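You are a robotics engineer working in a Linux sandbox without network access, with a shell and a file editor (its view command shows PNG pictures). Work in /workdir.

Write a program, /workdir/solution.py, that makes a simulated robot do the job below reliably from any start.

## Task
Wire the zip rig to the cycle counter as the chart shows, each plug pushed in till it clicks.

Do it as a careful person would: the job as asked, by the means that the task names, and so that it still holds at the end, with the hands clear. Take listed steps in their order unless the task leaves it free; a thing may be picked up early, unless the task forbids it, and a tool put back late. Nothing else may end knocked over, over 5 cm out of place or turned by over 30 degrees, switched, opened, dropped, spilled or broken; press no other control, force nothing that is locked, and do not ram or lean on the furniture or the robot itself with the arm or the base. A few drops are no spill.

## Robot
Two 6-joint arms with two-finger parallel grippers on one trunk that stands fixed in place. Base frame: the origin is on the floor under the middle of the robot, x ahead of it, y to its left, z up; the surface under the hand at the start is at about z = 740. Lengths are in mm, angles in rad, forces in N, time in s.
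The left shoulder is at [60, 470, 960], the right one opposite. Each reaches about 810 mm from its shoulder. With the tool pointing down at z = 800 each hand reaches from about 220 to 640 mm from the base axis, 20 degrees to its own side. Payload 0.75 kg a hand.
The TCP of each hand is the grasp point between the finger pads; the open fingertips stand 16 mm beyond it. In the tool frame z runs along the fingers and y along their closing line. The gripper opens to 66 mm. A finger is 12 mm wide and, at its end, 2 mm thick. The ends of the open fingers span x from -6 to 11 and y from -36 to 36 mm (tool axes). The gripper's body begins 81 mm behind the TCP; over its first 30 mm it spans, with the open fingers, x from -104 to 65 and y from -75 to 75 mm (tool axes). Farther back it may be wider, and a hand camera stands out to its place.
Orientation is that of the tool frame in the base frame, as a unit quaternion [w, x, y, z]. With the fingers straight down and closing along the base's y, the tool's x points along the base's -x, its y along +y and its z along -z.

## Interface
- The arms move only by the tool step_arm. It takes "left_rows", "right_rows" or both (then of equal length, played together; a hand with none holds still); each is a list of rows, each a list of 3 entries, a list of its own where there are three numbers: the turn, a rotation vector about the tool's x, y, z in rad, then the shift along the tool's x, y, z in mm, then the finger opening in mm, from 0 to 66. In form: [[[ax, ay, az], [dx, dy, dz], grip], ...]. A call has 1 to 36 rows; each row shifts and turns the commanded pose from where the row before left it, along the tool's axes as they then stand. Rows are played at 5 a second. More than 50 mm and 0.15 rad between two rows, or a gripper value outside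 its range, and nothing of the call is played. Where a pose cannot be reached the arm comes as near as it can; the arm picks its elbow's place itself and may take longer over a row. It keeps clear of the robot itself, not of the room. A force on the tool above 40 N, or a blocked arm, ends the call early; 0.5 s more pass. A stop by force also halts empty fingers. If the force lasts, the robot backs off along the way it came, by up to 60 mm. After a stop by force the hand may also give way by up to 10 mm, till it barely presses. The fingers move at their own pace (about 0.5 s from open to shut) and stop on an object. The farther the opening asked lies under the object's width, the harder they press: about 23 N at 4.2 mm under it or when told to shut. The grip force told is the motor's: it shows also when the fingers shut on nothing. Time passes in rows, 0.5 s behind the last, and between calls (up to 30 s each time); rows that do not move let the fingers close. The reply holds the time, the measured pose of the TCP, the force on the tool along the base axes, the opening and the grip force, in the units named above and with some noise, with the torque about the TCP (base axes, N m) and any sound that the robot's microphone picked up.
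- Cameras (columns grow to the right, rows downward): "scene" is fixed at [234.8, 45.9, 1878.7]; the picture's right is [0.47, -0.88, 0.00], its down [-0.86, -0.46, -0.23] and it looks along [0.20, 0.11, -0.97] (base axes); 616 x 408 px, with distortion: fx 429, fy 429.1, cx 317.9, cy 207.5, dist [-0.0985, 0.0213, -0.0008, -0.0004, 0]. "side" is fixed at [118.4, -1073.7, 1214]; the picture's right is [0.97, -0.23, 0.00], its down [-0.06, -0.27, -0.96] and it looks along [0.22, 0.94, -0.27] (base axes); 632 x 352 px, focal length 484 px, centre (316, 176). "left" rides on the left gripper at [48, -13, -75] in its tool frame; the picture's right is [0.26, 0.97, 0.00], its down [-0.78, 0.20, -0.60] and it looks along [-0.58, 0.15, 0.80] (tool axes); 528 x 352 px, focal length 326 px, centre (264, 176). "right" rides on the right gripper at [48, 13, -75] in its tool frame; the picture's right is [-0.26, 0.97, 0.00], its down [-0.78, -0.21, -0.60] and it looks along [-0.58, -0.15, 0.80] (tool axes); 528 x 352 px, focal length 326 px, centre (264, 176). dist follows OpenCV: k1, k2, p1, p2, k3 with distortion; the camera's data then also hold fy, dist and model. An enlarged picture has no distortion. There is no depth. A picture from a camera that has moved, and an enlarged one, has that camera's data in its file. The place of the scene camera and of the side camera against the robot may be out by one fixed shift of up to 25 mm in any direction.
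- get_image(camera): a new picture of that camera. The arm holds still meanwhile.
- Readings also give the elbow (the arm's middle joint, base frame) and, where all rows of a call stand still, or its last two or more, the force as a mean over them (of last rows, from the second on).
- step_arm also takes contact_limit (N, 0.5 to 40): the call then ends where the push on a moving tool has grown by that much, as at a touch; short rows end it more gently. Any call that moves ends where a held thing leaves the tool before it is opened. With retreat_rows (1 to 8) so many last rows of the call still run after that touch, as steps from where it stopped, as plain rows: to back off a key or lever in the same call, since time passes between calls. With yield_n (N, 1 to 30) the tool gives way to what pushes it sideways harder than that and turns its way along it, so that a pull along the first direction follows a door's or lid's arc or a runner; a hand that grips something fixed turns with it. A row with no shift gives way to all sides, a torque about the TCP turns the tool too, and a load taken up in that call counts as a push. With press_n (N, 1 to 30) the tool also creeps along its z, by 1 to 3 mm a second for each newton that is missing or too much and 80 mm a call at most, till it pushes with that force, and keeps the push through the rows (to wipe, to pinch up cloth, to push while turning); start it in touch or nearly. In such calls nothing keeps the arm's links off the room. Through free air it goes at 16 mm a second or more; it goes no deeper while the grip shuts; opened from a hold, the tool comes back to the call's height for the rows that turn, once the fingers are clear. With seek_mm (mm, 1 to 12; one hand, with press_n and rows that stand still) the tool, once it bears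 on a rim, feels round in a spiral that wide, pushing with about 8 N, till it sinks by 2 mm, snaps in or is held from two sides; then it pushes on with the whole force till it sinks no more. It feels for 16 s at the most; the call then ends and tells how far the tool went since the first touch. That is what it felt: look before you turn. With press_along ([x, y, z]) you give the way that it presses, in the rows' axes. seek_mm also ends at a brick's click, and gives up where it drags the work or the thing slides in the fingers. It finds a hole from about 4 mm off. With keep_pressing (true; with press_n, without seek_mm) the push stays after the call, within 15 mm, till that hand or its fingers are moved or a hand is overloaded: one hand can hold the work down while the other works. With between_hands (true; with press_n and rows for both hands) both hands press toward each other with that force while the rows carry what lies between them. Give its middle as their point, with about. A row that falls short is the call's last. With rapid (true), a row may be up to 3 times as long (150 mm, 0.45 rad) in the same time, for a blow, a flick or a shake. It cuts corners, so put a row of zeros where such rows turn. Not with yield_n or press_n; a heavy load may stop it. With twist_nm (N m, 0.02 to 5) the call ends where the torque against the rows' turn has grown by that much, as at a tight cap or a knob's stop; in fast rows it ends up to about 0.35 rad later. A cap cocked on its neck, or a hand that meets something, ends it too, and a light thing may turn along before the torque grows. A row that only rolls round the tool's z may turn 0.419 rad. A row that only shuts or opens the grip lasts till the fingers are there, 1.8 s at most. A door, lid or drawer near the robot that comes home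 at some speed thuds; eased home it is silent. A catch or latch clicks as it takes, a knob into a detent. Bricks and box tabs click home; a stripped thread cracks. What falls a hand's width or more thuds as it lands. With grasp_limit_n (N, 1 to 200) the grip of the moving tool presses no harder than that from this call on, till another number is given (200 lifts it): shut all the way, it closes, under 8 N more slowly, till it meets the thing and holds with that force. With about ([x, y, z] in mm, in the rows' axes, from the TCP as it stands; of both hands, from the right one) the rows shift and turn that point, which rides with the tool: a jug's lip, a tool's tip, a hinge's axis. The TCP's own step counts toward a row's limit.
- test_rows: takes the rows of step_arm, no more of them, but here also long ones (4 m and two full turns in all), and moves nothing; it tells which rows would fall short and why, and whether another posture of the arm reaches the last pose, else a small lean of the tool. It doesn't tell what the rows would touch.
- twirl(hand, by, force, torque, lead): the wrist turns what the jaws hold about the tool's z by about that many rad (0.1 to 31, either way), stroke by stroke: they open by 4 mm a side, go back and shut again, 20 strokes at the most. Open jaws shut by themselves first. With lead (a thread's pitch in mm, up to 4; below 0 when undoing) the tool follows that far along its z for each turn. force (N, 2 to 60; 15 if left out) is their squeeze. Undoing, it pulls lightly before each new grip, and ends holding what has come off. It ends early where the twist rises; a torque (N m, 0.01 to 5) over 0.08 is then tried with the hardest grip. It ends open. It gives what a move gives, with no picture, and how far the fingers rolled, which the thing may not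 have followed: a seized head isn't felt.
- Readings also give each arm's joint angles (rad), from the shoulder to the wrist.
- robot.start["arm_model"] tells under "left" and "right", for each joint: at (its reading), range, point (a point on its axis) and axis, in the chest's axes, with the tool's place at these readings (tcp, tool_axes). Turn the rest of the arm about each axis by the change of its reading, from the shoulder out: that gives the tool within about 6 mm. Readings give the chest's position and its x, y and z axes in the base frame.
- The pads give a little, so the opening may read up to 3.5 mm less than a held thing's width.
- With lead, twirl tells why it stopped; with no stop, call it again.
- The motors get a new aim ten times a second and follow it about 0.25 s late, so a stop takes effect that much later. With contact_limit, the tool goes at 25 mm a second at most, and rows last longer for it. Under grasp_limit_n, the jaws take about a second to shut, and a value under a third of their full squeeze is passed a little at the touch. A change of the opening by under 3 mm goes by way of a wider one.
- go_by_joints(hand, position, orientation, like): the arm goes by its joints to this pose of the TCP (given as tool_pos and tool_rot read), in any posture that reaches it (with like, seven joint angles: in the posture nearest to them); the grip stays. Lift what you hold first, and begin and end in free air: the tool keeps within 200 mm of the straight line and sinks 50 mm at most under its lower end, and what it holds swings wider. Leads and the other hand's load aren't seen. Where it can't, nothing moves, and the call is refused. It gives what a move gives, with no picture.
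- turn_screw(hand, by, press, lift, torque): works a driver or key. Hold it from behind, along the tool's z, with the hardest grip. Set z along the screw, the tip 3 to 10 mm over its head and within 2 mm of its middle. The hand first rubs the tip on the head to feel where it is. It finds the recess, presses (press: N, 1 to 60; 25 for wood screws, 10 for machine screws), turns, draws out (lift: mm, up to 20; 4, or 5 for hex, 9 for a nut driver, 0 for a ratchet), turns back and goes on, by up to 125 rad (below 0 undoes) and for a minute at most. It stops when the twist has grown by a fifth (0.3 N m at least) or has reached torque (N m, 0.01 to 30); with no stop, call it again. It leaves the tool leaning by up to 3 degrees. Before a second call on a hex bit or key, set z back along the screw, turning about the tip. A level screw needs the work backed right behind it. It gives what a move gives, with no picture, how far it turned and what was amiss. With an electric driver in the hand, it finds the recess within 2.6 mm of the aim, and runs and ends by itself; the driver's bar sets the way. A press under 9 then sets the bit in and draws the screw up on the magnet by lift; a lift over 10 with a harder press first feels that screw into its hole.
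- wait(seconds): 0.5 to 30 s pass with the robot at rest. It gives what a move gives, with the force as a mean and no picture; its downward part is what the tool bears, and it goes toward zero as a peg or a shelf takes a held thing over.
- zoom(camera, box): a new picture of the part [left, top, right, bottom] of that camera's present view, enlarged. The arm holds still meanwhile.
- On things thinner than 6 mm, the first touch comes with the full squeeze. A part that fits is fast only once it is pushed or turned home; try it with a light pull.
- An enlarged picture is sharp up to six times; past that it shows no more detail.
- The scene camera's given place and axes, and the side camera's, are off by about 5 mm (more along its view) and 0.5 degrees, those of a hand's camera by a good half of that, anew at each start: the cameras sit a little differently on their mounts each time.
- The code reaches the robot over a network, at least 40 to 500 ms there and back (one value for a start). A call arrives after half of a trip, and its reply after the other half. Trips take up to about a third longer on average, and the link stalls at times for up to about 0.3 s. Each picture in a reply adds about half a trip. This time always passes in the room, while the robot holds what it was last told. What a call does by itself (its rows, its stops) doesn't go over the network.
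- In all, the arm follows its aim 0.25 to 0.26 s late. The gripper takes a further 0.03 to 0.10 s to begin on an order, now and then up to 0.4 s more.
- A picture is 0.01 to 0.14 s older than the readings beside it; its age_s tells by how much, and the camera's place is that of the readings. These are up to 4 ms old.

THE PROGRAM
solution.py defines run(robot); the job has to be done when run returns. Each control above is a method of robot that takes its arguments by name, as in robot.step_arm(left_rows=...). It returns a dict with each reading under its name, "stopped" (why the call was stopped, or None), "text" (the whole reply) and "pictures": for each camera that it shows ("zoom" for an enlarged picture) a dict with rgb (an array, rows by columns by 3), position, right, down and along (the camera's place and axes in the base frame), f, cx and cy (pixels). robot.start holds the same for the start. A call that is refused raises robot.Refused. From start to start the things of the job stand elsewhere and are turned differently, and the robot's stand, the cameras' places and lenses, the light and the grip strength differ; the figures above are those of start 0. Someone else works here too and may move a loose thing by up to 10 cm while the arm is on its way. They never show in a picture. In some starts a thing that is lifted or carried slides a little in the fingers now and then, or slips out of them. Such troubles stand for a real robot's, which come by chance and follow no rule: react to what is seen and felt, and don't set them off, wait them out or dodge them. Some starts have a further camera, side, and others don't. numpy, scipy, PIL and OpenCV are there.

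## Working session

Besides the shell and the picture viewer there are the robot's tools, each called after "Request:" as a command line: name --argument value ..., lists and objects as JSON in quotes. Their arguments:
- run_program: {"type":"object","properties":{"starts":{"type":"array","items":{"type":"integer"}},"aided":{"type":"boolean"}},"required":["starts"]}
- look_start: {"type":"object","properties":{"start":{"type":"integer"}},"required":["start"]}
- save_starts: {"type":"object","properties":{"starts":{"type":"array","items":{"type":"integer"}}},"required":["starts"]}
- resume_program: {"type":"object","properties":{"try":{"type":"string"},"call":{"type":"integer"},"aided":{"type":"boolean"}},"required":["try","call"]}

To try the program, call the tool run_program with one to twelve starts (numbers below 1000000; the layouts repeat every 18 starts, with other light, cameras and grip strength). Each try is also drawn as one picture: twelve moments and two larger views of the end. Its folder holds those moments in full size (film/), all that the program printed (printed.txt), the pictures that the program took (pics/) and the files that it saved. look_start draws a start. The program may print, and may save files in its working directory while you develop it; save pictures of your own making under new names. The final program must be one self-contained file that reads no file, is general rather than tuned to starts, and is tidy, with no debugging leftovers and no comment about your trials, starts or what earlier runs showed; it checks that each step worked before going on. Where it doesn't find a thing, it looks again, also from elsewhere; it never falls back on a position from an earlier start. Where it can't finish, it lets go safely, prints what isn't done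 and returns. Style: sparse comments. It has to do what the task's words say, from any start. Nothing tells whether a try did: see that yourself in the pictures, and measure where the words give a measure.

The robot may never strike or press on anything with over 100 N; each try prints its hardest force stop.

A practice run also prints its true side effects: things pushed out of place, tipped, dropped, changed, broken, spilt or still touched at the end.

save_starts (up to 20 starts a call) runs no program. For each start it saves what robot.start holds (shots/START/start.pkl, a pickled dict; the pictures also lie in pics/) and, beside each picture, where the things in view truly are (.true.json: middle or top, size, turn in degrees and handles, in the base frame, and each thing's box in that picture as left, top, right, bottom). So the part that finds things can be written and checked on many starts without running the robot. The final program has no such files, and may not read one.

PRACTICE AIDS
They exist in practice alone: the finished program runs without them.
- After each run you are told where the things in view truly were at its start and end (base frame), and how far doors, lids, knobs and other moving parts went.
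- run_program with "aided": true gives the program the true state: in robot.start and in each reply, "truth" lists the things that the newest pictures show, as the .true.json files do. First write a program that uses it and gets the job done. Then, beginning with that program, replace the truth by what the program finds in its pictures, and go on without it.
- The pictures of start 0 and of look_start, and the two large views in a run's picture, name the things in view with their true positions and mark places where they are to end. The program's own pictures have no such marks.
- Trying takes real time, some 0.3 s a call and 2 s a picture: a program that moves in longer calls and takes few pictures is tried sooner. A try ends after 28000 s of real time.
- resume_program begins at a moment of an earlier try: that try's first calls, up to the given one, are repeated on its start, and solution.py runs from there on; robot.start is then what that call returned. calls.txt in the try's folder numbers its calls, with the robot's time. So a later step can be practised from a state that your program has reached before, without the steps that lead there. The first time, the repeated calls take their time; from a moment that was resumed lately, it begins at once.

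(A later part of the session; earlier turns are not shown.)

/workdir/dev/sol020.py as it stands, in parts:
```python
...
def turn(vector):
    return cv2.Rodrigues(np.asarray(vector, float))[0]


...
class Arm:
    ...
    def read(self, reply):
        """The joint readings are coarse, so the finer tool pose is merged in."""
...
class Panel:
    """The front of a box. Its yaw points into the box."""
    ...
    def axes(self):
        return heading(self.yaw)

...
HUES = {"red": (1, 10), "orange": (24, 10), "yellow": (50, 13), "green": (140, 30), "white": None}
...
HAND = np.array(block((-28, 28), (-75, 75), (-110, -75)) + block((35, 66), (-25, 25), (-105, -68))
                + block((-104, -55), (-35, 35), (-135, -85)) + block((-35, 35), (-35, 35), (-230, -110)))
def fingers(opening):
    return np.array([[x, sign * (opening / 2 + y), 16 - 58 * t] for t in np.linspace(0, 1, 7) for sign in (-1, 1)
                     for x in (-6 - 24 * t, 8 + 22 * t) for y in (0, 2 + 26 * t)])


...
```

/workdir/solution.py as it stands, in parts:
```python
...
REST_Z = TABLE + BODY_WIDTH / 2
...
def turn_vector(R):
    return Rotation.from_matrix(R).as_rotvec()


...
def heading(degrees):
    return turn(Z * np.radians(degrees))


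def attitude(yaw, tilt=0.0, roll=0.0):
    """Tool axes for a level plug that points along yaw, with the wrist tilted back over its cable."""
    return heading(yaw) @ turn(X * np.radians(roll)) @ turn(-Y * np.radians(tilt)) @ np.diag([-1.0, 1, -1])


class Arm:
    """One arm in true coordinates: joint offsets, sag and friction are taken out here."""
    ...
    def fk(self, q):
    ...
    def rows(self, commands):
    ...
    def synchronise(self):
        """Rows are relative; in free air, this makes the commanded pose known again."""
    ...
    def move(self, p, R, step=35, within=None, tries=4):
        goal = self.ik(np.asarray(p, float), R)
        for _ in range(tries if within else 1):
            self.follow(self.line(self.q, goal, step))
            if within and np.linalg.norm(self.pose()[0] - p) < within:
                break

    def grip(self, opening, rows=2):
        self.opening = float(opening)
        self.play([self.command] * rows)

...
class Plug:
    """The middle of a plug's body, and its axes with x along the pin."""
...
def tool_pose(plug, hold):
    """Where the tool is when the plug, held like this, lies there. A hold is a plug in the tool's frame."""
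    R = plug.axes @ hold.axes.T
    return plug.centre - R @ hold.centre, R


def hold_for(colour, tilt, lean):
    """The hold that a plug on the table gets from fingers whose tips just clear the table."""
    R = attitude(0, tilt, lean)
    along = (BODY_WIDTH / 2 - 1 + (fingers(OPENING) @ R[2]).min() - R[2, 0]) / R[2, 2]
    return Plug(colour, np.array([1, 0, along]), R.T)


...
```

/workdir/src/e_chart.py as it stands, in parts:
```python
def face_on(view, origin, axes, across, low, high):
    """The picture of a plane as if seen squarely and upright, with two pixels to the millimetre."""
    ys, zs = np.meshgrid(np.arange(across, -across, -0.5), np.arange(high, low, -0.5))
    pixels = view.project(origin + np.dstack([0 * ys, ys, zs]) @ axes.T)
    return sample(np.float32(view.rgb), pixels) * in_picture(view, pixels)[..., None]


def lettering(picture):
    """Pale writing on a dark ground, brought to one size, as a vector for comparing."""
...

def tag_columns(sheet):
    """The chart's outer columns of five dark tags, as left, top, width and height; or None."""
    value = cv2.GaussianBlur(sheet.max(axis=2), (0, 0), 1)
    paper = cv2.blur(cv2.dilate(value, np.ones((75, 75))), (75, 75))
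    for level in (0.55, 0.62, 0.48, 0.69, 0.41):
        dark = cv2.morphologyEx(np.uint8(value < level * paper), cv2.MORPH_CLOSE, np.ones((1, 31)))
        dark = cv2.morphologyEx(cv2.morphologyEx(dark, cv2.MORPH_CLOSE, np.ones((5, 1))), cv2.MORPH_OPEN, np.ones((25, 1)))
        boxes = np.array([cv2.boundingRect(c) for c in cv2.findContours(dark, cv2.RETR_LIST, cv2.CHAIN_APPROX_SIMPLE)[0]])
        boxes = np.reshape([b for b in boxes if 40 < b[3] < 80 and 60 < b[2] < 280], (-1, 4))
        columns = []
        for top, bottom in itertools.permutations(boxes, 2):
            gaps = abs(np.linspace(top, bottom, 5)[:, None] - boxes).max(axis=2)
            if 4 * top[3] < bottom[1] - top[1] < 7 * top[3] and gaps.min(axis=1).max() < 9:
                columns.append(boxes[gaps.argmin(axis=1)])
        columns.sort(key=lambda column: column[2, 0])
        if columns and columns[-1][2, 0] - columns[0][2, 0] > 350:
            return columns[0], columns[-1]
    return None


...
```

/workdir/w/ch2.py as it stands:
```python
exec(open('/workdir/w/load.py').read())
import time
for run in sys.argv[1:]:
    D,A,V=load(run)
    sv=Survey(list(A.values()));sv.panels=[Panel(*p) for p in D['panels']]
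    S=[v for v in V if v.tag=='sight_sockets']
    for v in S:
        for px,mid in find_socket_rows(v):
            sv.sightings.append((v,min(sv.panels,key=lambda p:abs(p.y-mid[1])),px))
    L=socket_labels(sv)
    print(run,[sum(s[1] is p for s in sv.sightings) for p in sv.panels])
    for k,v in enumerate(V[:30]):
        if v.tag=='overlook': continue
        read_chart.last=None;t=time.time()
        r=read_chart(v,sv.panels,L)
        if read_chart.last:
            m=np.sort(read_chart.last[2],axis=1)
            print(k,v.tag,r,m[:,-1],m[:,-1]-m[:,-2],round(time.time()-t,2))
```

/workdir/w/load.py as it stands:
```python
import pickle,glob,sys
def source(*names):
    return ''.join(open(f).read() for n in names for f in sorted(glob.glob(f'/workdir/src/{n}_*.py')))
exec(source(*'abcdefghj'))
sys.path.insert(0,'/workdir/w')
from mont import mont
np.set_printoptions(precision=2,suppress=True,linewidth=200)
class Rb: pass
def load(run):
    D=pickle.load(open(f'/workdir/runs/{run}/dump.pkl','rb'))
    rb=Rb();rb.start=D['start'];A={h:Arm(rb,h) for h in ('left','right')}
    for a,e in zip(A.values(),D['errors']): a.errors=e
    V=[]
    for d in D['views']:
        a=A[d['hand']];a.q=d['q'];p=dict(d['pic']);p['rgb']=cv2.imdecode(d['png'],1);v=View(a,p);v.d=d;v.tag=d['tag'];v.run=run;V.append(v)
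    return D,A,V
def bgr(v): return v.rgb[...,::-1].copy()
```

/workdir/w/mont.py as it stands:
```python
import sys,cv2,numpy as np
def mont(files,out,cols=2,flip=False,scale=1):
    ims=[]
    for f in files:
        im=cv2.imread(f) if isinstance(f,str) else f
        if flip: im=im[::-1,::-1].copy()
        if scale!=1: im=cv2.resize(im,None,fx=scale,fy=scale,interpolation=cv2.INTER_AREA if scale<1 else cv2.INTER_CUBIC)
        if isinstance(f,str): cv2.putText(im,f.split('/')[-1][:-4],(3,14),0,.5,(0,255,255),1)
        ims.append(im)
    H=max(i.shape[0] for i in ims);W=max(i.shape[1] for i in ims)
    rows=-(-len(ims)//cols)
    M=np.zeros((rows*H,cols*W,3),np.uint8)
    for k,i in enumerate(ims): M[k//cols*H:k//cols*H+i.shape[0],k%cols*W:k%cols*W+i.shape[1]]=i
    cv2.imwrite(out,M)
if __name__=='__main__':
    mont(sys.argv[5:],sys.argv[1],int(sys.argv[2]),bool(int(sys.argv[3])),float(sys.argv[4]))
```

```bash
cd /workdir && cat > w/ch3.py <<'E'
exec(open('/workdir/w/load.py').read())
ims=[]
for run,k in (('020_start0',11),('020_start1',10),('020_start6',11)):
    D,A,V=load(run)
    panels=[Panel(*p) for p in D['panels']]
    v=[v for v in V if v.tag=='sight_sockets'][k]
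    foot = (panels[0].middle + panels[1].middle) / 2 + 130 * panels[0].axes[:, 0]
    sheet = face_on(v, foot, panels[0].axes @ turn(0.14 * Y), 330, 0, 380)
    value = cv2.GaussianBlur(sheet.max(axis=2), (0, 0), 1)
    paper = cv2.blur(cv2.dilate(value, np.ones((75, 75))), (75, 75))
    for level in (0.55,0.41):
        dark = cv2.morphologyEx(np.uint8(value < level * paper), cv2.MORPH_CLOSE, np.ones((1, 31)))
        dark = cv2.morphologyEx(cv2.morphologyEx(dark, cv2.MORPH_CLOSE, np.ones((5, 1))), cv2.MORPH_OPEN, np.ones((25, 1)))
        im=np.uint8(sheet[...,::-1]).copy();im[dark>0,2]=255
        ims.append(im)
mont(ims,'w/m.png',2,scale=0.55)
E
python3 w/ch3.py
```

```text
(no output)
```

View /workdir/w/m.png

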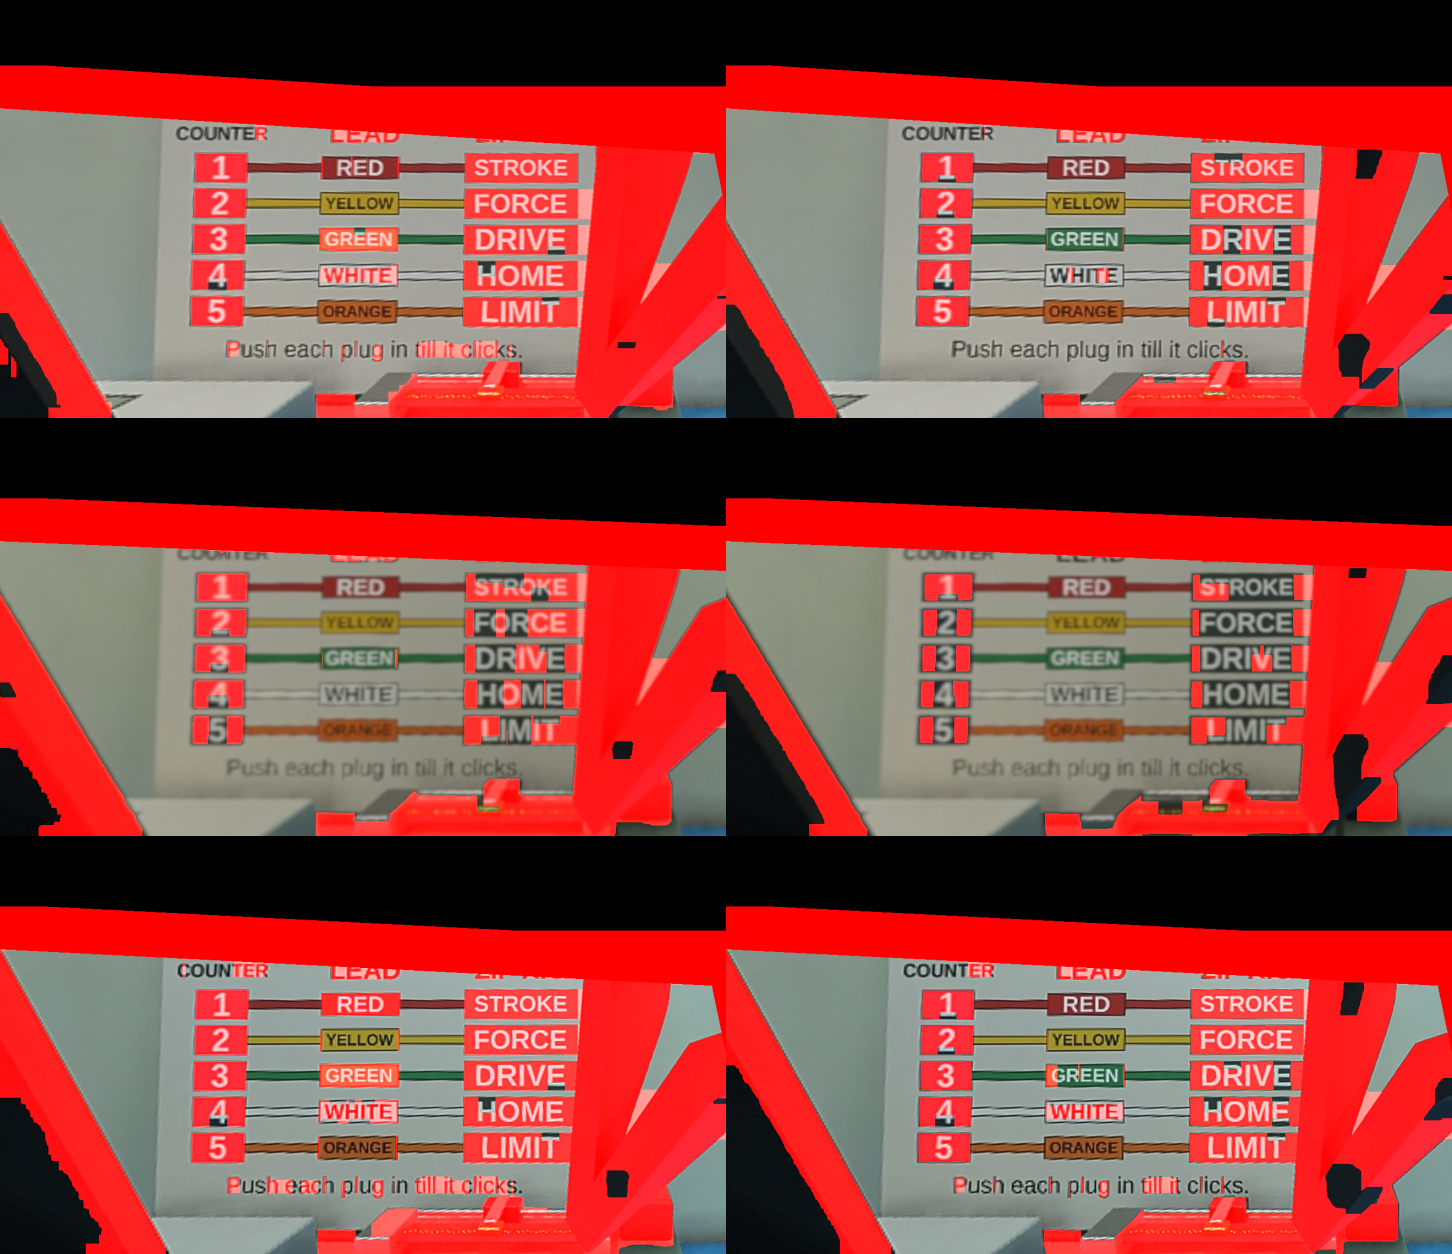

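```bash
cd /workdir && python3 - <<'E'
s=open('src/e_chart.py').read()
a=s.index('def tag_columns');
s=s[:a]+'''TAGS = [(x, 20 + 69 * row, width, 54) for x, width in ((20, 97), (520, 210)) for row in range(5)]


def find_table(sheet):
    """The part of the sheet with the chart's ten dark tags, drawn so that they lie at TAGS; or None."""
    form = np.ones((370, 750), np.float32)
    for x, y, w, h in TAGS:
        form[y:y + h, x:x + w] = 0
        form[y + 9:y + h - 9, x + 12:x + w - 12] = 0.3
    value = sheet.max(axis=2)
    value /= cv2.blur(cv2.dilate(value, np.ones((75, 75))), (75, 75)) + 20
    finds = []
    for scale in (0.8, 0.87, 0.94, 1, 1.07, 1.15):
        _, score, _, (x, y) = cv2.minMaxLoc(cv2.matchTemplate(value, cv2.resize(form, None, fx=scale, fy=scale), cv2.TM_CCOEFF_NORMED))
        finds.append((score, [[scale, 0, x], [0, scale, y], [0, 0, 1]]))
    try:
        score, warp = cv2.findTransformECC(form, value, np.float32(max(finds)[1]), cv2.MOTION_HOMOGRAPHY,
                                           (cv2.TERM_CRITERIA_COUNT, 25, 0), None, 9)
    except cv2.error:
        return None
    find_table.last = max(finds), score  # DBG
    return cv2.warpPerspective(sheet, warp, form.shape[::-1], flags=cv2.WARP_INVERSE_MAP | cv2.INTER_LINEAR) if score > 0.6 else None


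def line_colour(table, row):
    """The colour of the line that joins a row's two tags, judged against the paper beside it."""
    (x, y, w, h), end = TAGS[row], TAGS[row + 5][0]
    ink, paper = (np.median(table[y + drop, x + w:end], axis=0) for drop in (h // 2, h + 4))
    hue, saturation, _ = cv2.cvtColor(np.float32([[ink / (paper + 1)]]), cv2.COLOR_RGB2HSV)[0, 0]
    if saturation < 0.25:
        return "white"
    return min((c for c in HUES if HUES[c]), key=lambda c: abs((hue - HUES[c][0] + 180) % 360 - 180))


def read_chart(view, panels, labels):
    """The colour of the lead for each socket, from matching the chart's tags to the sockets' labels; or None."""
    foot = (panels[0].middle + panels[1].middle) / 2 + 130 * panels[0].axes[:, 0]
    table = find_table(face_on(view, foot, panels[0].axes @ turn(0.14 * Y), 330, 0, 380))
    if table is None:
        return None
    colours = [line_colour(table, row) for row in range(5)]
    match = labels @ np.transpose([lettering(table[y + 5:y + h - 5, x + 7:x + w - 7]) for x, y, w, h in TAGS])
    best = match.argmax(axis=1)
    second, first = np.sort(match, axis=1)[:, -2:].T
    read_chart.last = table, colours, match  # DBG
    if len(set(colours)) < 5 or len(set(best)) < 10 or len(set(best[:5] // 5)) > 1 or (first - second).min() < 0.1:
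        return None
    return [colours[tag % 5] for tag in best]
'''
open('src/e_chart.py','w').write(s)
s=open('w/ch2.py').read()
s=s.replace("round(time.time()-t,2))","round(time.time()-t,2),np.round(find_table.last[0][0],2),np.round(find_table.last[1],2));ims.append(np.uint8(read_chart.last[0][...,::-1]))").replace("import time","import time;ims=[]")+"mont(ims[:16],'w/m.png',4,scale=0.5)\n"
open('w/ch2.py','w').write(s)
E
python3 w/ch2.py 020_start0 020_start1 020_start6
```

```text
020_start0 [2, 15]
1 sight_sockets None [0.9  0.9  0.75 0.44 0.4  0.96 0.91 0.95 0.87 0.96] [0.3  0.51 0.24 0.07 0.11 0.53 0.49 0.51 0.51 0.53] 0.64 0.54 0.67
15 sight_sockets None [0.95 0.89 0.7  0.36 0.35 0.96 0.97 0.96 0.97 0.96] [0.42 0.49 0.2  0.05 0.07 0.53 0.55 0.52 0.61 0.5 ] 0.59 0.53 0.67
16 sight_sockets None [0.97 0.92 0.89 0.99 0.92 0.29 0.32 0.43 0.39 0.3 ] [0.52 0.4  0.4  0.62 0.44 0.05 0.05 0.08 0.08 0.02] 0.59 0.55 0.65
17 sight_sockets None [0.91 0.92 0.91 0.99 0.94 0.91 0.97 0.46 0.97 0.97] [0.44 0.45 0.4  0.64 0.44 0.47 0.58 0.01 0.6  0.57] 0.53 0.53 0.66
18 sight_sockets None [0.91 0.9  0.87 0.94 0.9  0.96 0.97 0.97 0.36 0.98] [0.36 0.42 0.35 0.5  0.43 0.53 0.57 0.51 0.05 0.55] 0.56 0.53 0.64
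20 sight_sockets None [0.27 0.27 0.24 0.29 0.34 0.94 0.97 0.96 0.97 0.96] [0.01 0.01 0.01 0.13 0.01 0.5  0.58 0.51 0.61 0.51] 0.54 0.54 0.6
21 sight_sockets ['red', 'yellow', 'green', 'white', 'orange', 'yellow', 'white', 'red', 'orange', 'green'] [0.96 0.9  0.93 0.99 0.93 0.95 0.97 0.97 0.98 0.98] [0.47 0.37 0.44 0.6  0.46 0.5  0.57 0.51 0.63 0.54] 0.54 0.54 0.71
020_start1 [3, 14]
0 sight_sockets None [0.34 0.35 0.37 0.35 0.56 0.84 0.85 0.81 0.9  0.84] [0.01 0.04 0.06 0.07 0.09 0.31 0.35 0.19 0.54 0.25] 0.56 0.51 0.6
1 sight_sockets None [0.43 0.37 0.48 0.49 0.39 0.5  0.52 0.53 0.34 0.45] [0.06 0.   0.   0.04 0.   0.01 0.01 0.01 0.01 0.01] 0.56 0.51 0.68
3 sight_sockets ['red', 'yellow', 'green', 'white', 'orange', 'yellow', 'white', 'red', 'orange', 'green'] [0.97 0.92 0.91 0.99 0.91 0.82 0.86 0.9  0.91 0.81] [0.5  0.41 0.37 0.55 0.41 0.33 0.43 0.32 0.49 0.19] 0.54 0.63 0.74
5 sight_sockets None [0.76 0.44 0.49 0.55 0.48 0.46 0.48 0.48 0.4  0.46] [0.28 0.08 0.06 0.2  0.   0.05 0.11 0.   0.17 0.01] 0.55 0.07 0.67
14 sight_sockets None [0.92 0.54 0.6  0.49 0.51 0.85 0.91 0.92 0.96 0.91] [0.38 0.17 0.04 0.12 0.15 0.31 0.46 0.34 0.54 0.3 ] 0.56 0.55 0.6
15 sight_sockets None [0.93 0.88 0.87 0.95 0.85 0.42 0.51 0.52 0.6  0.5 ] [0.35 0.37 0.29 0.5  0.37 0.02 0.06 0.01 0.22 0.07] 0.53 0.63 0.68
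16 sight_sockets None [0.9  0.86 0.84 0.93 0.83 0.87 0.92 0.57 0.94 0.92] [0.31 0.34 0.26 0.46 0.33 0.39 0.4  0.04 0.57 0.45] 0.52 0.58 0.69
17 sight_sockets None [0.8  0.71 0.77 0.86 0.79 0.87 0.52 0.89 0.49 0.87] [0.14 0.23 0.19 0.4  0.27 0.37 0.05 0.31 0.09 0.28] 0.54 0.56 0.63
20 sight_sockets ['red', 'yellow', 'green', 'white', 'orange', 'yellow', 'white', 'red', 'orange', 'green'] [0.94 0.89 0.89 0.98 0.65 0.87 0.91 0.89 0.92 0.92] [0.44 0.41 0.32 0.43 0.12 0.36 0.43 0.33 0.52 0.34] 0.53 0.61 0.73
020_start6 [1, 15]
1 sight_sockets None [0.94 0.88 0.92 0.96 0.55 0.98 0.95 0.96 0.96 0.97] [0.47 0.35 0.42 0.56 0.02 0.5  0.51 0.44 0.61 0.42] 0.56 0.54 0.64
16 sight_sockets None [0.96 0.91 0.9  0.96 0.88 0.26 0.29 0.33 0.32 0.34] [0.51 0.41 0.38 0.55 0.39 0.02 0.02 0.   0.01 0.04] 0.52 0.52 0.61
18 sight_sockets None [0.91 0.86 0.91 0.9  0.89 0.95 0.87 0.93 0.38 0.94] [0.45 0.35 0.39 0.5  0.39 0.52 0.44 0.47 0.01 0.48] 0.52 0.49 0.61
21 sight_sockets None [0.96 0.88 0.9  0.96 0.48 0.93 0.96 0.93 0.97 0.95] [0.54 0.35 0.37 0.63 0.13 0.47 0.57 0.46 0.63 0.45] 0.51 0.51 0.67
```

View /workdir/w/m.png

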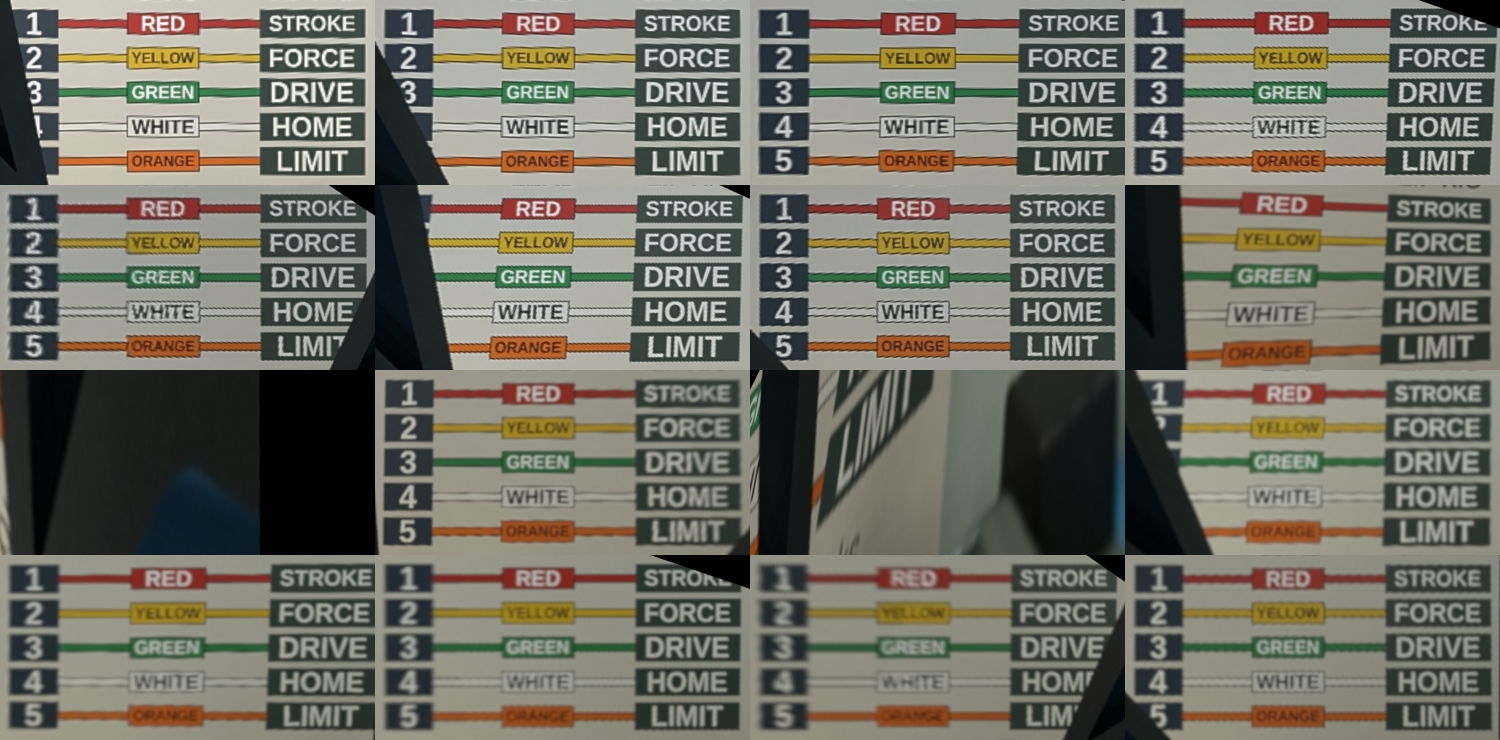

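```bash
cd /workdir && cat src/[a-h]_*.py > solution.py && cat >> solution.py <<'E'

import re,pickle
def run(robot):
    arms=[Arm(robot,'left'),Arm(robot,'right')]
    for arm in arms[::-1]:
        arm.move(np.array([280.0,420*arm.side,1010]),attitude(0),step=45);arm.synchronise()
    out=[]
    for arm,ys in zip(arms,((293,409),(-161,-276))):
        for y,(tilt,lean,opening) in itertools.product(ys,[(30,0,23),(30,8,23),(30,15,23),(22,15,23),(38,15,23),(30,21,23),(30,27,23),(10,21,23),(0,21,23),(0,27,23),(0,15,13),(0,21,13),(0,27,13),(0,33,13),(20,21,13),(20,27,13),(-15,24,13),(0,27,8),(0,27,40)]):
            hold=hold_for('red',tilt,lean*arm.side)
            def pose(x,dz=0): return tool_pose(Plug('red',np.array([x,y,REST_Z+dz]),heading(93*arm.side)),hold)
            p,R,_=arm.fk(arm.command);rows=[]
            for a,Ra in [pose(290,120),pose(290),pose(250),pose(210),pose(170)]:
                rows.append([turn_vector(R.T@Ra).tolist(),(R.T@(a-p)).tolist(),opening]);p,R=a,Ra
            t=robot.test_rows(**{arm.name+'_rows':rows})['text']
            out.append((arm.name,y,tilt,lean,opening,p,R,t))
            if len(out)<3: print(t)
    pickle.dump(out,open('guard.pkl','wb'))
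E
```

```text
(no output)
```

Request:
run_program --starts '[1]'

```text
start 1: the program ran to its end; ended at 12 s after 80 calls; force stops 0; side effects: none; picture: runs/022_start1/film.png
truly, at the start (base frame, mm): red lead middle [341.0, 56.0, 743.0]; red plug middle [354.0, 389.0, 747.0], turned -8.0 degrees; red plug middle [325.0, -276.0, 747.0], turned 177.0 degrees; yellow lead middle [212.0, -29.0, 743.0]; yellow plug middle [198.0, 303.0, 747.0], turned 3.0 degrees; yellow plug middle [227.0, -362.0, 747.0], turned -177.0 degrees; green lead middle [446.0, 42.0, 743.0]; green plug middle [492.0, 372.0, 747.0], turned -8.0 degrees; green plug middle [400.0, -288.0, 747.0], turned 172.0 degrees; white lead middle [318.0, 119.0, 744.0]; white plug middle [393.0, 438.0, 747.0], turned -6.0 degrees; white plug middle [268.0, -207.0, 747.0], turned 169.0 degrees; orange lead middle [379.0, -49.0, 743.0]; orange plug middle [409.0, 283.0, 747.0], turned -5.0 degrees; orange plug middle [350.0, -380.0, 747.0], turned 175.0 degrees
truly, at the end (base frame, mm): red lead middle [341.0, 56.0, 743.0]; red plug middle [354.0, 389.0, 747.0], turned -8.0 degrees; red plug middle [325.0, -276.0, 747.0], turned 177.0 degrees; yellow lead middle [212.0, -29.0, 743.0]; yellow plug middle [198.0, 303.0, 747.0], turned 3.0 degrees; yellow plug middle [227.0, -362.0, 747.0], turned -177.0 degrees; green lead middle [446.0, 42.0, 743.0]; green plug middle [492.0, 372.0, 747.0], turned -8.0 degrees; green plug middle [400.0, -288.0, 747.0], turned 172.0 degrees; white lead middle [318.0, 119.0, 744.0]; white plug middle [393.0, 438.0, 747.0], turned -6.0 degrees; white plug middle [268.0, -207.0, 747.0], turned 169.0 degrees; orange lead middle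 [379.0, -49.0, 743.0]; orange plug middle [409.0, 283.0, 747.0], turned -5.0 degrees; orange plug middle [350.0, -380.0, 747.0], turned 175.0 degrees
left hand would fall short: row 4, 5 (row 4: the arm would meet the robot's body; short by 41.0 mm and 0.0 rad; no clear posture reaches the last pose from here)
left hand would fall short: row 4, 5 (row 4: the arm would meet the robot's body; short by 30.0 mm and 0.0 rad; no clear posture reaches the last pose from here)
```

```bash
cd /workdir && cat > w/gd.py <<'E'
exec(open('/workdir/w/load.py').read())
import re
for name,y,tilt,lean,op,p,R,t in pickle.load(open('runs/022_start1/guard.pkl','rb')):
    m=re.search(r'row (\d): (.*?); short by ([\d.]+) mm and ([\d.]+)',t)
    if not m: print(name,y,tilt,lean,op,t);continue
    row=int(m[1]);x=[290,290,250,210,170][row-1]+float(m[3])
    pp=p+(x-170)*X
    F=pp+fingers(op)@R.T;H=pp+HAND@R.T
    print(name,y,tilt,lean,op,'row',row,m[2][-12:],m[4],'x',x,'tcpx %.0f'%pp[0],'finger min %.1f at z %.0f'%(F[:,0].min(),F[F[:,0].argmin(),2]),'tip %.1f'%F[:8,0].min(),'hand',np.round(H[np.argsort(np.maximum(H[:,0]-178,H[:,2]-840))[0]][[0,2]]))
E
python3 w/gd.py
```

```text
left 293 30 0 23 row 4 robot's body 0.0 x 251.0 tcpx 251 finger min 211.6 at z 810 tip 237.1 hand [177. 838.]
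left 293 30 8 23 row 4 robot's body 0.0 x 240.0 tcpx 242 finger min 208.6 at z 787 tip 226.4 hand [178. 821.]
left 293 30 15 23 row 4 robot's body 0.0 x 227.0 tcpx 231 finger min 201.2 at z 793 tip 213.7 hand [175. 830.]
left 293 22 15 23 row 4 robot's body 0.0 x 220.0 tcpx 224 finger min 195.5 at z 799 tip 206.6 hand [170. 838.]
left 293 38 15 23 row 4 robot's body 0.0 x 230.0 tcpx 234 finger min 202.7 at z 786 tip 216.7 hand [176. 821.]
left 293 30 21 23 row 4 robot's body 0.0 x 215.0 tcpx 221 finger min 194.7 at z 797 tip 202.4 hand [173. 837.]
left 293 30 27 23 row 5 robot's body 0.0 x 208.0 tcpx 217 finger min 193.6 at z 800 tip 196.5 hand [176. 842.]
left 293 10 21 23 row 5 robot's body 0.0 x 212.0 tcpx 218 finger min 195.8 at z 810 tip 199.3 hand [175. 853.]
left 293 0 21 23 row 4 robot's body 0.0 x 214.0 tcpx 219 finger min 195.9 at z 814 tip 200.6 hand [175. 858.]
left 293 0 27 23 row 5 robot's body 0.0 x 208.0 tcpx 215 finger min 195.7 at z 753 tip 195.7 hand [181. 862.]
left 293 0 15 13 row 4 robot's body 0.0 x 221.0 tcpx 224 finger min 200.4 at z 809 tip 211.8 hand [170. 852.]
left 293 0 21 13 row 4 robot's body 0.0 x 214.0 tcpx 219 finger min 200.5 at z 812 tip 205.3 hand [175. 858.]
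left 293 0 27 13 row 5 robot's body 0.0 x 208.0 tcpx 215 finger min 200.1 at z 751 tip 200.1 hand [181. 862.]
left 293 0 33 13 row 5 robot's body 0.0 x 205.0 tcpx 215 finger min 198.4 at z 753 tip 198.4 hand [191. 866.]
left 293 20 21 13 row 4 robot's body 0.0 x 214.0 tcpx 220 finger min 200.7 at z 802 tip 206.0 hand [175. 846.]
left 293 20 27 13 row 5 robot's body 0.0 x 207.0 tcpx 215 finger min 199.9 at z 751 tip 199.9 hand [179. 851.]
left 293 -15 24 13 row 4 robot's body 0.0 x 214.0 tcpx 220 finger min 200.2 at z 806 tip 205.6 hand [176. 852.]
left 293 0 27 8 row 5 robot's body 0.0 x 208.0 tcpx 215 finger min 202.4 at z 750 tip 202.4 hand [181. 862.]
left 293 0 27 40 row 5 robot's body 0.0 x 208.0 tcpx 215 finger min 188.1 at z 757 tip 188.1 hand [181. 862.]
left 409 30 0 23 row 4 robot's body 0.0 x 251.0 tcpx 251 finger min 211.6 at z 810 tip 237.1 hand [177. 838.]
left 409 30 8 23 row 4 robot's body 0.0 x 240.0 tcpx 242 finger min 208.6 at z 787 tip 226.4 hand [178. 821.]
left 409 30 15 23 row 4 robot's body 0.0 x 227.0 tcpx 231 finger min 201.2 at z 793 tip 213.7 hand [175. 830.]
left 409 22 15 23 row 4 robot's body 0.0 x 220.0 tcpx 224 finger min 195.5 at z 799 tip 206.6 hand [170. 838.]
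left 409 38 15 23 row 4 robot's body 0.0 x 230.0 tcpx 234 finger min 202.7 at z 786 tip 216.7 hand [176. 821.]
left 409 30 21 23 row 4 robot's body 0.0 x 215.0 tcpx 221 finger min 194.7 at z 797 tip 202.4 hand [173. 837.]
left 409 30 27 23 row 5 robot's body 0.0 x 208.0 tcpx 217 finger min 193.6 at z 800 tip 196.5 hand [176. 842.]
left 409 10 21 23 row 5 robot's body 0.0 x 212.0 tcpx 218 finger min 195.8 at z 810 tip 199.3 hand [175. 853.]
left 409 0 21 23 row 4 robot's body 0.0 x 214.0 tcpx 219 finger min 195.9 at z 814 tip 200.6 hand [175. 858.]
left 409 0 27 23 row 5 robot's body 0.0 x 208.0 tcpx 215 finger min 195.7 at z 753 tip 195.7 hand [181. 862.]
left 409 0 15 13 row 4 robot's body 0.0 x 221.0 tcpx 224 finger min 200.4 at z 809 tip 211.8 hand [170. 852.]
left 409 0 21 13 row 4 robot's body 0.0 x 214.0 tcpx 219 finger min 200.5 at z 812 tip 205.3 hand [175. 858.]
left 409 0 27 13 row 5 robot's body 0.0 x 208.0 tcpx 215 finger min 200.1 at z 751 tip 200.1 hand [181. 862.]
left 409 0 33 13 row 5 robot's body 0.0 x 205.0 tcpx 215 finger min 198.4 at z 753 tip 198.4 hand [191. 866.]
left 409 20 21 13 row 4 robot's body 0.0 x 214.0 tcpx 220 finger min 200.7 at z 802 tip 206.0 hand [175. 846.]
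left 409 20 27 13 row 5 robot's body 0.0 x 207.0 tcpx 215 finger min 199.9 at z 751 tip 199.9 hand [179. 851.]
left 409 -15 24 13 row 4 robot's body 0.0 x 214.0 tcpx 220 finger min 200.2 at z 806 tip 205.6 hand [176. 852.]
left 409 0 27 8 row 5 robot's body 0.0 x 208.0 tcpx 215 finger min 202.4 at z 750 tip 202.4 hand [181. 862.]
left 409 0 27 40 row 5 robot's body 0.0 x 208.0 tcpx 215 finger min 188.1 at z 757 tip 188.1 hand [181. 862.]
right -161 30 0 23 row 4 robot's body 0.0 x 251.0 tcpx 251 finger min 211.6 at z 810 tip 237.1 hand [177. 838.]
right -161 30 8 23 row 4 robot's body 0.0 x 240.0 tcpx 242 finger min 208.6 at z 787 tip 226.4 hand [178. 821.]
right -161 30 15 23 row 4 robot's body 0.0 x 227.0 tcpx 231 finger min 201.2 at z 793 tip 213.7 hand [175. 830.]
right -161 22 15 23 row 4 robot's body 0.0 x 220.0 tcpx 224 finger min 195.5 at z 799 tip 206.6 hand [170. 838.]
right -161 38 15 23 row 4 robot's body 0.0 x 230.0 tcpx 234 finger min 202.7 at z 786 tip 216.7 hand [176. 821.]
right -161 30 21 23 row 4 robot's body 0.0 x 215.0 tcpx 221 finger min 194.7 at z 797 tip 202.4 hand [173. 837.]
right -161 30 27 23 row 5 robot's body 0.0 x 208.0 tcpx 217 finger min 193.6 at z 800 tip 196.5 hand [176. 842.]
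right -161 10 21 23 row 5 robot's body 0.0 x 212.0 tcpx 218 finger min 195.8 at z 810 tip 199.3 hand [175. 853.]
right -161 0 21 23 row 4 robot's body 0.0 x 214.0 tcpx 219 finger min 195.9 at z 814 tip 200.6 hand [175. 858.]
right -161 0 27 23 row 5 robot's body 0.0 x 208.0 tcpx 215 finger min 195.7 at z 753 tip 195.7 hand [181. 862.]
right -161 0 15 13 row 4 robot's body 0.0 x 221.0 tcpx 224 finger min 200.4 at z 809 tip 211.8 hand [170. 852.]
right -161 0 21 13 row 4 robot's body 0.0 x 214.0 tcpx 219 finger min 200.5 at z 812 tip 205.3 hand [175. 858.]
right -161 0 27 13 row 5 robot's body 0.0 x 208.0 tcpx 215 finger min 200.1 at z 751 tip 200.1 hand [181. 862.]
right -161 0 33 13 row 5 robot's body 0.0 x 205.0 tcpx 215 finger min 198.4 at z 753 tip 198.4 hand [191. 866.]
right -161 20 21 13 row 4 robot's body 0.0 x 214.0 tcpx 220 finger min 200.7 at z 802 tip 206.0 hand [175. 846.]
right -161 20 27 13 row 5 robot's body 0.0 x 207.0 tcpx 215 finger min 199.9 at z 751 tip 199.9 hand [179. 851.]
right -161 -15 24 13 row 5 robot's body 0.0 x 213.0 tcpx 219 finger min 199.2 at z 806 tip 204.6 hand [175. 852.]
right -161 0 27 8 row 5 robot's body 0.0 x 208.0 tcpx 215 finger min 202.4 at z 750 tip 202.4 hand [181. 862.]
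right -161 0 27 40 row 5 robot's body 0.0 x 208.0 tcpx 215 finger min 188.1 at z 757 tip 188.1 hand [181. 862.]
right -276 30 0 23 row 4 robot's body 0.0 x 251.0 tcpx 251 finger min 211.6 at z 810 tip 237.1 hand [177. 838.]
right -276 30 8 23 row 4 robot's body 0.0 x 240.0 tcpx 242 finger min 208.6 at z 787 tip 226.4 hand [178. 821.]
right -276 30 15 23 row 4 robot's body 0.0 x 227.0 tcpx 231 finger min 201.2 at z 793 tip 213.7 hand [175. 830.]
right -276 22 15 23 row 4 robot's body 0.0 x 220.0 tcpx 224 finger min 195.5 at z 799 tip 206.6 hand [170. 838.]
right -276 38 15 23 row 4 robot's body 0.0 x 230.0 tcpx 234 finger min 202.7 at z 786 tip 216.7 hand [176. 821.]
right -276 30 21 23 row 4 robot's body 0.0 x 215.0 tcpx 221 finger min 194.7 at z 797 tip 202.4 hand [173. 837.]
right -276 30 27 23 row 5 robot's body 0.0 x 208.0 tcpx 217 finger min 193.6 at z 800 tip 196.5 hand [176. 842.]
right -276 10 21 23 row 5 robot's body 0.0 x 212.0 tcpx 218 finger min 195.8 at z 810 tip 199.3 hand [175. 853.]
right -276 0 21 23 row 4 robot's body 0.0 x 214.0 tcpx 219 finger min 195.9 at z 814 tip 200.6 hand [175. 858.]
right -276 0 27 23 row 5 robot's body 0.0 x 208.0 tcpx 215 finger min 195.7 at z 753 tip 195.7 hand [181. 862.]
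right -276 0 15 13 row 4 robot's body 0.0 x 221.0 tcpx 224 finger min 200.4 at z 809 tip 211.8 hand [170. 852.]
right -276 0 21 13 row 4 robot's body 0.0 x 214.0 tcpx 219 finger min 200.5 at z 812 tip 205.3 hand [175. 858.]
right -276 0 27 13 row 5 robot's body 0.0 x 208.0 tcpx 215 finger min 200.1 at z 751 tip 200.1 hand [181. 862.]
right -276 0 33 13 row 5 robot's body 0.0 x 205.0 tcpx 215 finger min 198.4 at z 753 tip 198.4 hand [191. 866.]
right -276 20 21 13 row 4 robot's body 0.0 x 214.0 tcpx 220 finger min 200.7 at z 802 tip 206.0 hand [175. 846.]
right -276 20 27 13 row 5 robot's body 0.0 x 207.0 tcpx 215 finger min 199.9 at z 751 tip 199.9 hand [179. 851.]
right -276 -15 24 13 row 4 robot's body 0.0 x 214.0 tcpx 220 finger min 200.2 at z 806 tip 205.6 hand [176. 852.]
right -276 0 27 8 row 5 robot's body 0.0 x 208.0 tcpx 215 finger min 202.4 at z 750 tip 202.4 hand [181. 862.]
right -276 0 27 40 row 5 robot's body 0.0 x 208.0 tcpx 215 finger min 188.1 at z 757 tip 188.1 hand [181. 862.]
```

```bash
cd /workdir && cat src/[a-h]_*.py > solution.py && cat >> solution.py <<'E'

import re,pickle
def run(robot):
    arms=[Arm(robot,'left'),Arm(robot,'right')]
    for arm in arms[::-1]:
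        arm.move(np.array([280.0,420*arm.side,1010]),attitude(0),step=45);arm.synchronise()
    out=[]
    arm=arms[0];y=293
    for opening in (23,13):
        arm.grip(opening,4)
        for tilt,lean in itertools.product((30,22,10,0,-12),(0,8,15,18,21,24,27,33)):
            hold=hold_for('red',tilt,lean*arm.side)
            def pose(x,dz=0): return tool_pose(Plug('red',np.array([x,y,REST_Z+dz]),heading(93*arm.side)),hold)
            p,R,_=arm.fk(arm.command);rows=[]
            for a,Ra in [pose(290,120),pose(290),pose(250),pose(210),pose(170)]:
                rows.append([turn_vector(R.T@Ra).tolist(),(R.T@(a-p)).tolist(),opening]);p,R=a,Ra
            t=robot.test_rows(**{arm.name+'_rows':rows})['text']
            out.append((arm.name,y,tilt,lean,opening,p,R,t))
    pickle.dump(out,open('guard.pkl','wb'))
E
```

```text
(no output)
```

Request:
run_program --starts '[1]'

```text
start 1: the program ran to its end; ended at 16 s after 86 calls; force stops 0; side effects: none; picture: runs/023_start1/film.png
truly, at the start (base frame, mm): red lead middle [341.0, 56.0, 743.0]; red plug middle [354.0, 389.0, 747.0], turned -8.0 degrees; red plug middle [325.0, -276.0, 747.0], turned 177.0 degrees; yellow lead middle [212.0, -29.0, 743.0]; yellow plug middle [198.0, 303.0, 747.0], turned 3.0 degrees; yellow plug middle [227.0, -362.0, 747.0], turned -177.0 degrees; green lead middle [446.0, 42.0, 743.0]; green plug middle [492.0, 372.0, 747.0], turned -8.0 degrees; green plug middle [400.0, -288.0, 747.0], turned 172.0 degrees; white lead middle [318.0, 119.0, 744.0]; white plug middle [393.0, 438.0, 747.0], turned -6.0 degrees; white plug middle [268.0, -207.0, 747.0], turned 169.0 degrees; orange lead middle [379.0, -49.0, 743.0]; orange plug middle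 [409.0, 283.0, 747.0], turned -5.0 degrees; orange plug middle [350.0, -380.0, 747.0], turned 175.0 degrees
truly, at the end (base frame, mm): red lead middle [341.0, 56.0, 743.0]; red plug middle [354.0, 389.0, 747.0], turned -8.0 degrees; red plug middle [325.0, -276.0, 747.0], turned 177.0 degrees; yellow lead middle [212.0, -29.0, 743.0]; yellow plug middle [198.0, 303.0, 747.0], turned 3.0 degrees; yellow plug middle [227.0, -362.0, 747.0], turned -177.0 degrees; green lead middle [446.0, 42.0, 743.0]; green plug middle [492.0, 372.0, 747.0], turned -8.0 degrees; green plug middle [400.0, -288.0, 747.0], turned 172.0 degrees; white lead middle [318.0, 119.0, 744.0]; white plug middle [393.0, 438.0, 747.0], turned -6.0 degrees; white plug middle [268.0, -207.0, 747.0], turned 169.0 degrees; orange lead middle [379.0, -49.0, 743.0]; orange plug middle [409.0, 283.0, 747.0], turned -5.0 degrees; orange plug middle [350.0, -380.0, 747.0], turned 175.0 degrees
```

```bash
cd /workdir && sed -i "s#runs/022_start1/guard.pkl#'+sorted(glob.glob('runs/*/guard.pkl'))[-1]+'#" w/gd.py && python3 w/gd.py | sed "s/left 293//; s/row . robot's body 0.0//"
```

```text
 30 0 23  x 251.0 tcpx 251 finger min 211.6 at z 810 tip 237.1 hand [177. 838.]
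 30 8 23  x 240.0 tcpx 242 finger min 208.6 at z 787 tip 226.4 hand [178. 821.]
 30 15 23  x 227.0 tcpx 231 finger min 201.2 at z 793 tip 213.7 hand [175. 830.]
 30 18 23  x 212.0 tcpx 217 finger min 188.9 at z 795 tip 199.0 hand [165. 834.]
 30 21 23  x 201.0 tcpx 207 finger min 180.7 at z 797 tip 188.4 hand [159. 837.]
 30 24 23  x 192.0 tcpx 199 finger min 174.6 at z 798 tip 179.9 hand [155. 840.]
 30 27 23  x 190.0 tcpx 199 finger min 175.6 at z 800 tip 178.5 hand [158. 842.]
 30 33 23  x 186.0 tcpx 197 finger min 176.0 at z 756 tip 176.0 hand [165. 847.]
 22 0 23  x 252.0 tcpx 252 finger min 212.1 at z 809 tip 238.1 hand [177. 839.]
 22 8 23  x 240.0 tcpx 242 finger min 209.2 at z 793 tip 226.4 hand [179. 829.]
 22 15 23  x 205.0 tcpx 209 finger min 180.5 at z 799 tip 191.6 hand [155. 838.]
 22 18 23  x 196.0 tcpx 201 finger min 174.5 at z 801 tip 182.9 hand [151. 841.]
 22 21 23  x 194.0 tcpx 200 finger min 175.6 at z 803 tip 181.3 hand [182. 834.]
 22 24 23  x 191.0 tcpx 198 finger min 175.8 at z 804 tip 178.8 hand [184. 835.]
 22 27 23  x 189.0 tcpx 197 finger min 177.2 at z 806 tip 177.5 hand [187. 836.]
 22 33 23  x 185.0 tcpx 196 finger min 175.0 at z 756 tip 175.0 hand [168. 854.]
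 10 0 23  x 254.0 tcpx 254 finger min 213.4 at z 805 tip 240.1 hand [178. 837.]
 10 8 23  x 210.0 tcpx 212 finger min 178.1 at z 811 tip 196.0 hand [149. 839.]
 10 15 23  x 198.0 tcpx 202 finger min 174.6 at z 816 tip 184.6 hand [178. 839.]
 10 18 23  x 196.0 tcpx 201 finger min 176.4 at z 808 tip 182.9 hand [181. 841.]
 10 21 23  x 192.0 tcpx 198 finger min 175.8 at z 810 tip 179.3 hand [183. 842.]
 10 24 23  x 190.0 tcpx 197 finger min 177.4 at z 811 tip 177.8 hand [186. 843.]
 10 27 23  x 188.0 tcpx 196 finger min 176.4 at z 753 tip 176.4 hand [189. 844.]
 10 33 23  x 185.0 tcpx 195 finger min 175.0 at z 756 tip 175.0 hand [197. 845.]
 0 0 23  x 255.0 tcpx 255 finger min 213.9 at z 799 tip 241.2 hand [179. 832.]
 0 8 23  x 208.0 tcpx 210 finger min 174.8 at z 806 tip 193.7 hand [174. 839.]
 0 15 23  x 200.0 tcpx 203 finger min 174.6 at z 811 tip 185.9 hand [178. 844.]
 0 18 23  x 198.0 tcpx 202 finger min 176.2 at z 813 tip 184.2 hand [181. 846.]
 0 21 23  x 194.0 tcpx 199 finger min 175.9 at z 814 tip 180.6 hand [183. 847.]
 0 24 23  x 191.0 tcpx 197 finger min 176.7 at z 816 tip 178.1 hand [185. 848.]
 0 27 23  x 189.0 tcpx 196 finger min 176.7 at z 753 tip 176.7 hand [189. 849.]
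 0 33 23  x 186.0 tcpx 196 finger min 175.2 at z 756 tip 175.2 hand [197. 849.]
 -12 0 23  x 255.0 tcpx 255 finger min 213.4 at z 793 tip 241.2 hand [178. 825.]
 -12 8 23  x 224.0 tcpx 226 finger min 189.4 at z 800 tip 209.7 hand [159. 837.]
 -12 15 23  x 203.0 tcpx 206 finger min 175.4 at z 805 tip 189.0 hand [178. 838.]
 -12 18 23  x 199.0 tcpx 203 finger min 174.6 at z 807 tip 185.2 hand [179. 839.]
 -12 21 23  x 196.0 tcpx 201 finger min 175.0 at z 808 tip 182.6 hand [181. 841.]
 -12 24 23  x 193.0 tcpx 199 finger min 175.5 at z 810 tip 180.1 hand [184. 842.]
 -12 27 23  x 190.0 tcpx 197 finger min 176.1 at z 811 tip 177.7 hand [186. 843.]
 -12 33 23  x 186.0 tcpx 196 finger min 175.2 at z 756 tip 175.2 hand [193. 844.]
 30 0 13  x 251.0 tcpx 251 finger min 216.6 at z 810 tip 242.1 hand [177. 838.]
 30 8 13  x 240.0 tcpx 242 finger min 213.6 at z 787 tip 231.3 hand [178. 821.]
 30 15 13  x 227.0 tcpx 231 finger min 206.0 at z 791 tip 218.5 hand [175. 830.]
 30 18 13  x 212.0 tcpx 217 finger min 193.6 at z 793 tip 203.7 hand [165. 834.]
 30 21 13  x 201.0 tcpx 207 finger min 185.3 at z 795 tip 193.0 hand [159. 837.]
 30 24 13  x 191.0 tcpx 198 finger min 178.2 at z 796 tip 183.4 hand [154. 840.]
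 30 27 13  x 185.0 tcpx 194 finger min 175.1 at z 798 tip 177.9 hand [180. 829.]
 30 33 13  x 181.0 tcpx 192 finger min 175.2 at z 753 tip 175.2 hand [160. 847.]
 22 0 13  x 252.0 tcpx 252 finger min 217.1 at z 809 tip 243.1 hand [177. 839.]
 22 8 13  x 240.0 tcpx 242 finger min 214.1 at z 793 tip 231.3 hand [179. 829.]
 22 15 13  x 205.0 tcpx 209 finger min 185.4 at z 797 tip 196.5 hand [155. 838.]
 22 18 13  x 191.0 tcpx 196 finger min 174.3 at z 799 tip 182.7 hand [175. 832.]
 22 21 13  x 189.0 tcpx 195 finger min 175.3 at z 801 tip 181.0 hand [177. 834.]
 22 24 13  x 186.0 tcpx 193 finger min 175.4 at z 802 tip 178.4 hand [179. 835.]
 22 27 13  x 184.0 tcpx 192 finger min 176.6 at z 803 tip 176.9 hand [182. 836.]
 22 33 13  x 181.0 tcpx 192 finger min 175.2 at z 753 tip 175.2 hand [189. 837.]
 10 0 13  x 254.0 tcpx 254 finger min 218.4 at z 805 tip 245.1 hand [178. 837.]
 10 8 13  x 210.0 tcpx 212 finger min 183.1 at z 811 tip 201.0 hand [149. 839.]
 10 15 13  x 194.0 tcpx 198 finger min 175.4 at z 815 tip 185.4 hand [174. 839.]
 10 18 13  x 191.0 tcpx 196 finger min 176.1 at z 807 tip 182.7 hand [176. 841.]
 10 21 13  x 189.0 tcpx 195 finger min 177.5 at z 808 tip 181.0 hand [180. 842.]
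 10 24 13  x 185.0 tcpx 192 finger min 177.0 at z 809 tip 177.4 hand [181. 843.]
 10 27 13  x 184.0 tcpx 192 finger min 176.9 at z 751 tip 176.9 hand [185. 844.]
 10 33 13  x 180.0 tcpx 190 finger min 174.1 at z 753 tip 174.1 hand [192. 845.]
 0 0 13  x 255.0 tcpx 255 finger min 218.9 at z 799 tip 246.1 hand [179. 832.]
 0 8 13  x 204.0 tcpx 206 finger min 175.7 at z 805 tip 194.6 hand [170. 839.]
 0 15 13  x 196.0 tcpx 199 finger min 175.4 at z 809 tip 186.8 hand [174. 844.]
 0 18 13  x 193.0 tcpx 197 finger min 175.9 at z 811 tip 184.0 hand [176. 846.]
 0 21 13  x 190.0 tcpx 195 finger min 176.5 at z 812 tip 181.3 hand [179. 847.]
 0 24 13  x 186.0 tcpx 192 finger min 176.2 at z 814 tip 177.7 hand [180. 848.]
 0 27 13  x 184.0 tcpx 191 finger min 176.1 at z 751 tip 176.1 hand [184. 849.]
 0 33 13  x 181.0 tcpx 191 finger min 174.4 at z 753 tip 174.4 hand [192. 849.]
 -12 0 13  x 255.0 tcpx 255 finger min 218.4 at z 793 tip 246.2 hand [178. 825.]
 -12 8 13  x 224.0 tcpx 226 finger min 194.3 at z 799 tip 214.7 hand [159. 837.]
 -12 15 13  x 198.0 tcpx 201 finger min 175.2 at z 803 tip 188.8 hand [173. 838.]
 -12 18 13  x 194.0 tcpx 198 finger min 174.4 at z 805 tip 185.0 hand [174. 839.]
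 -12 21 13  x 191.0 tcpx 196 finger min 174.7 at z 807 tip 182.3 hand [176. 841.]
 -12 24 13  x 189.0 tcpx 195 finger min 176.1 at z 808 tip 180.7 hand [180. 842.]
 -12 27 13  x 185.0 tcpx 192 finger min 175.6 at z 809 tip 177.1 hand [181. 843.]
 -12 33 13  x 181.0 tcpx 191 finger min 174.4 at z 753 tip 174.4 hand [188. 844.]
```

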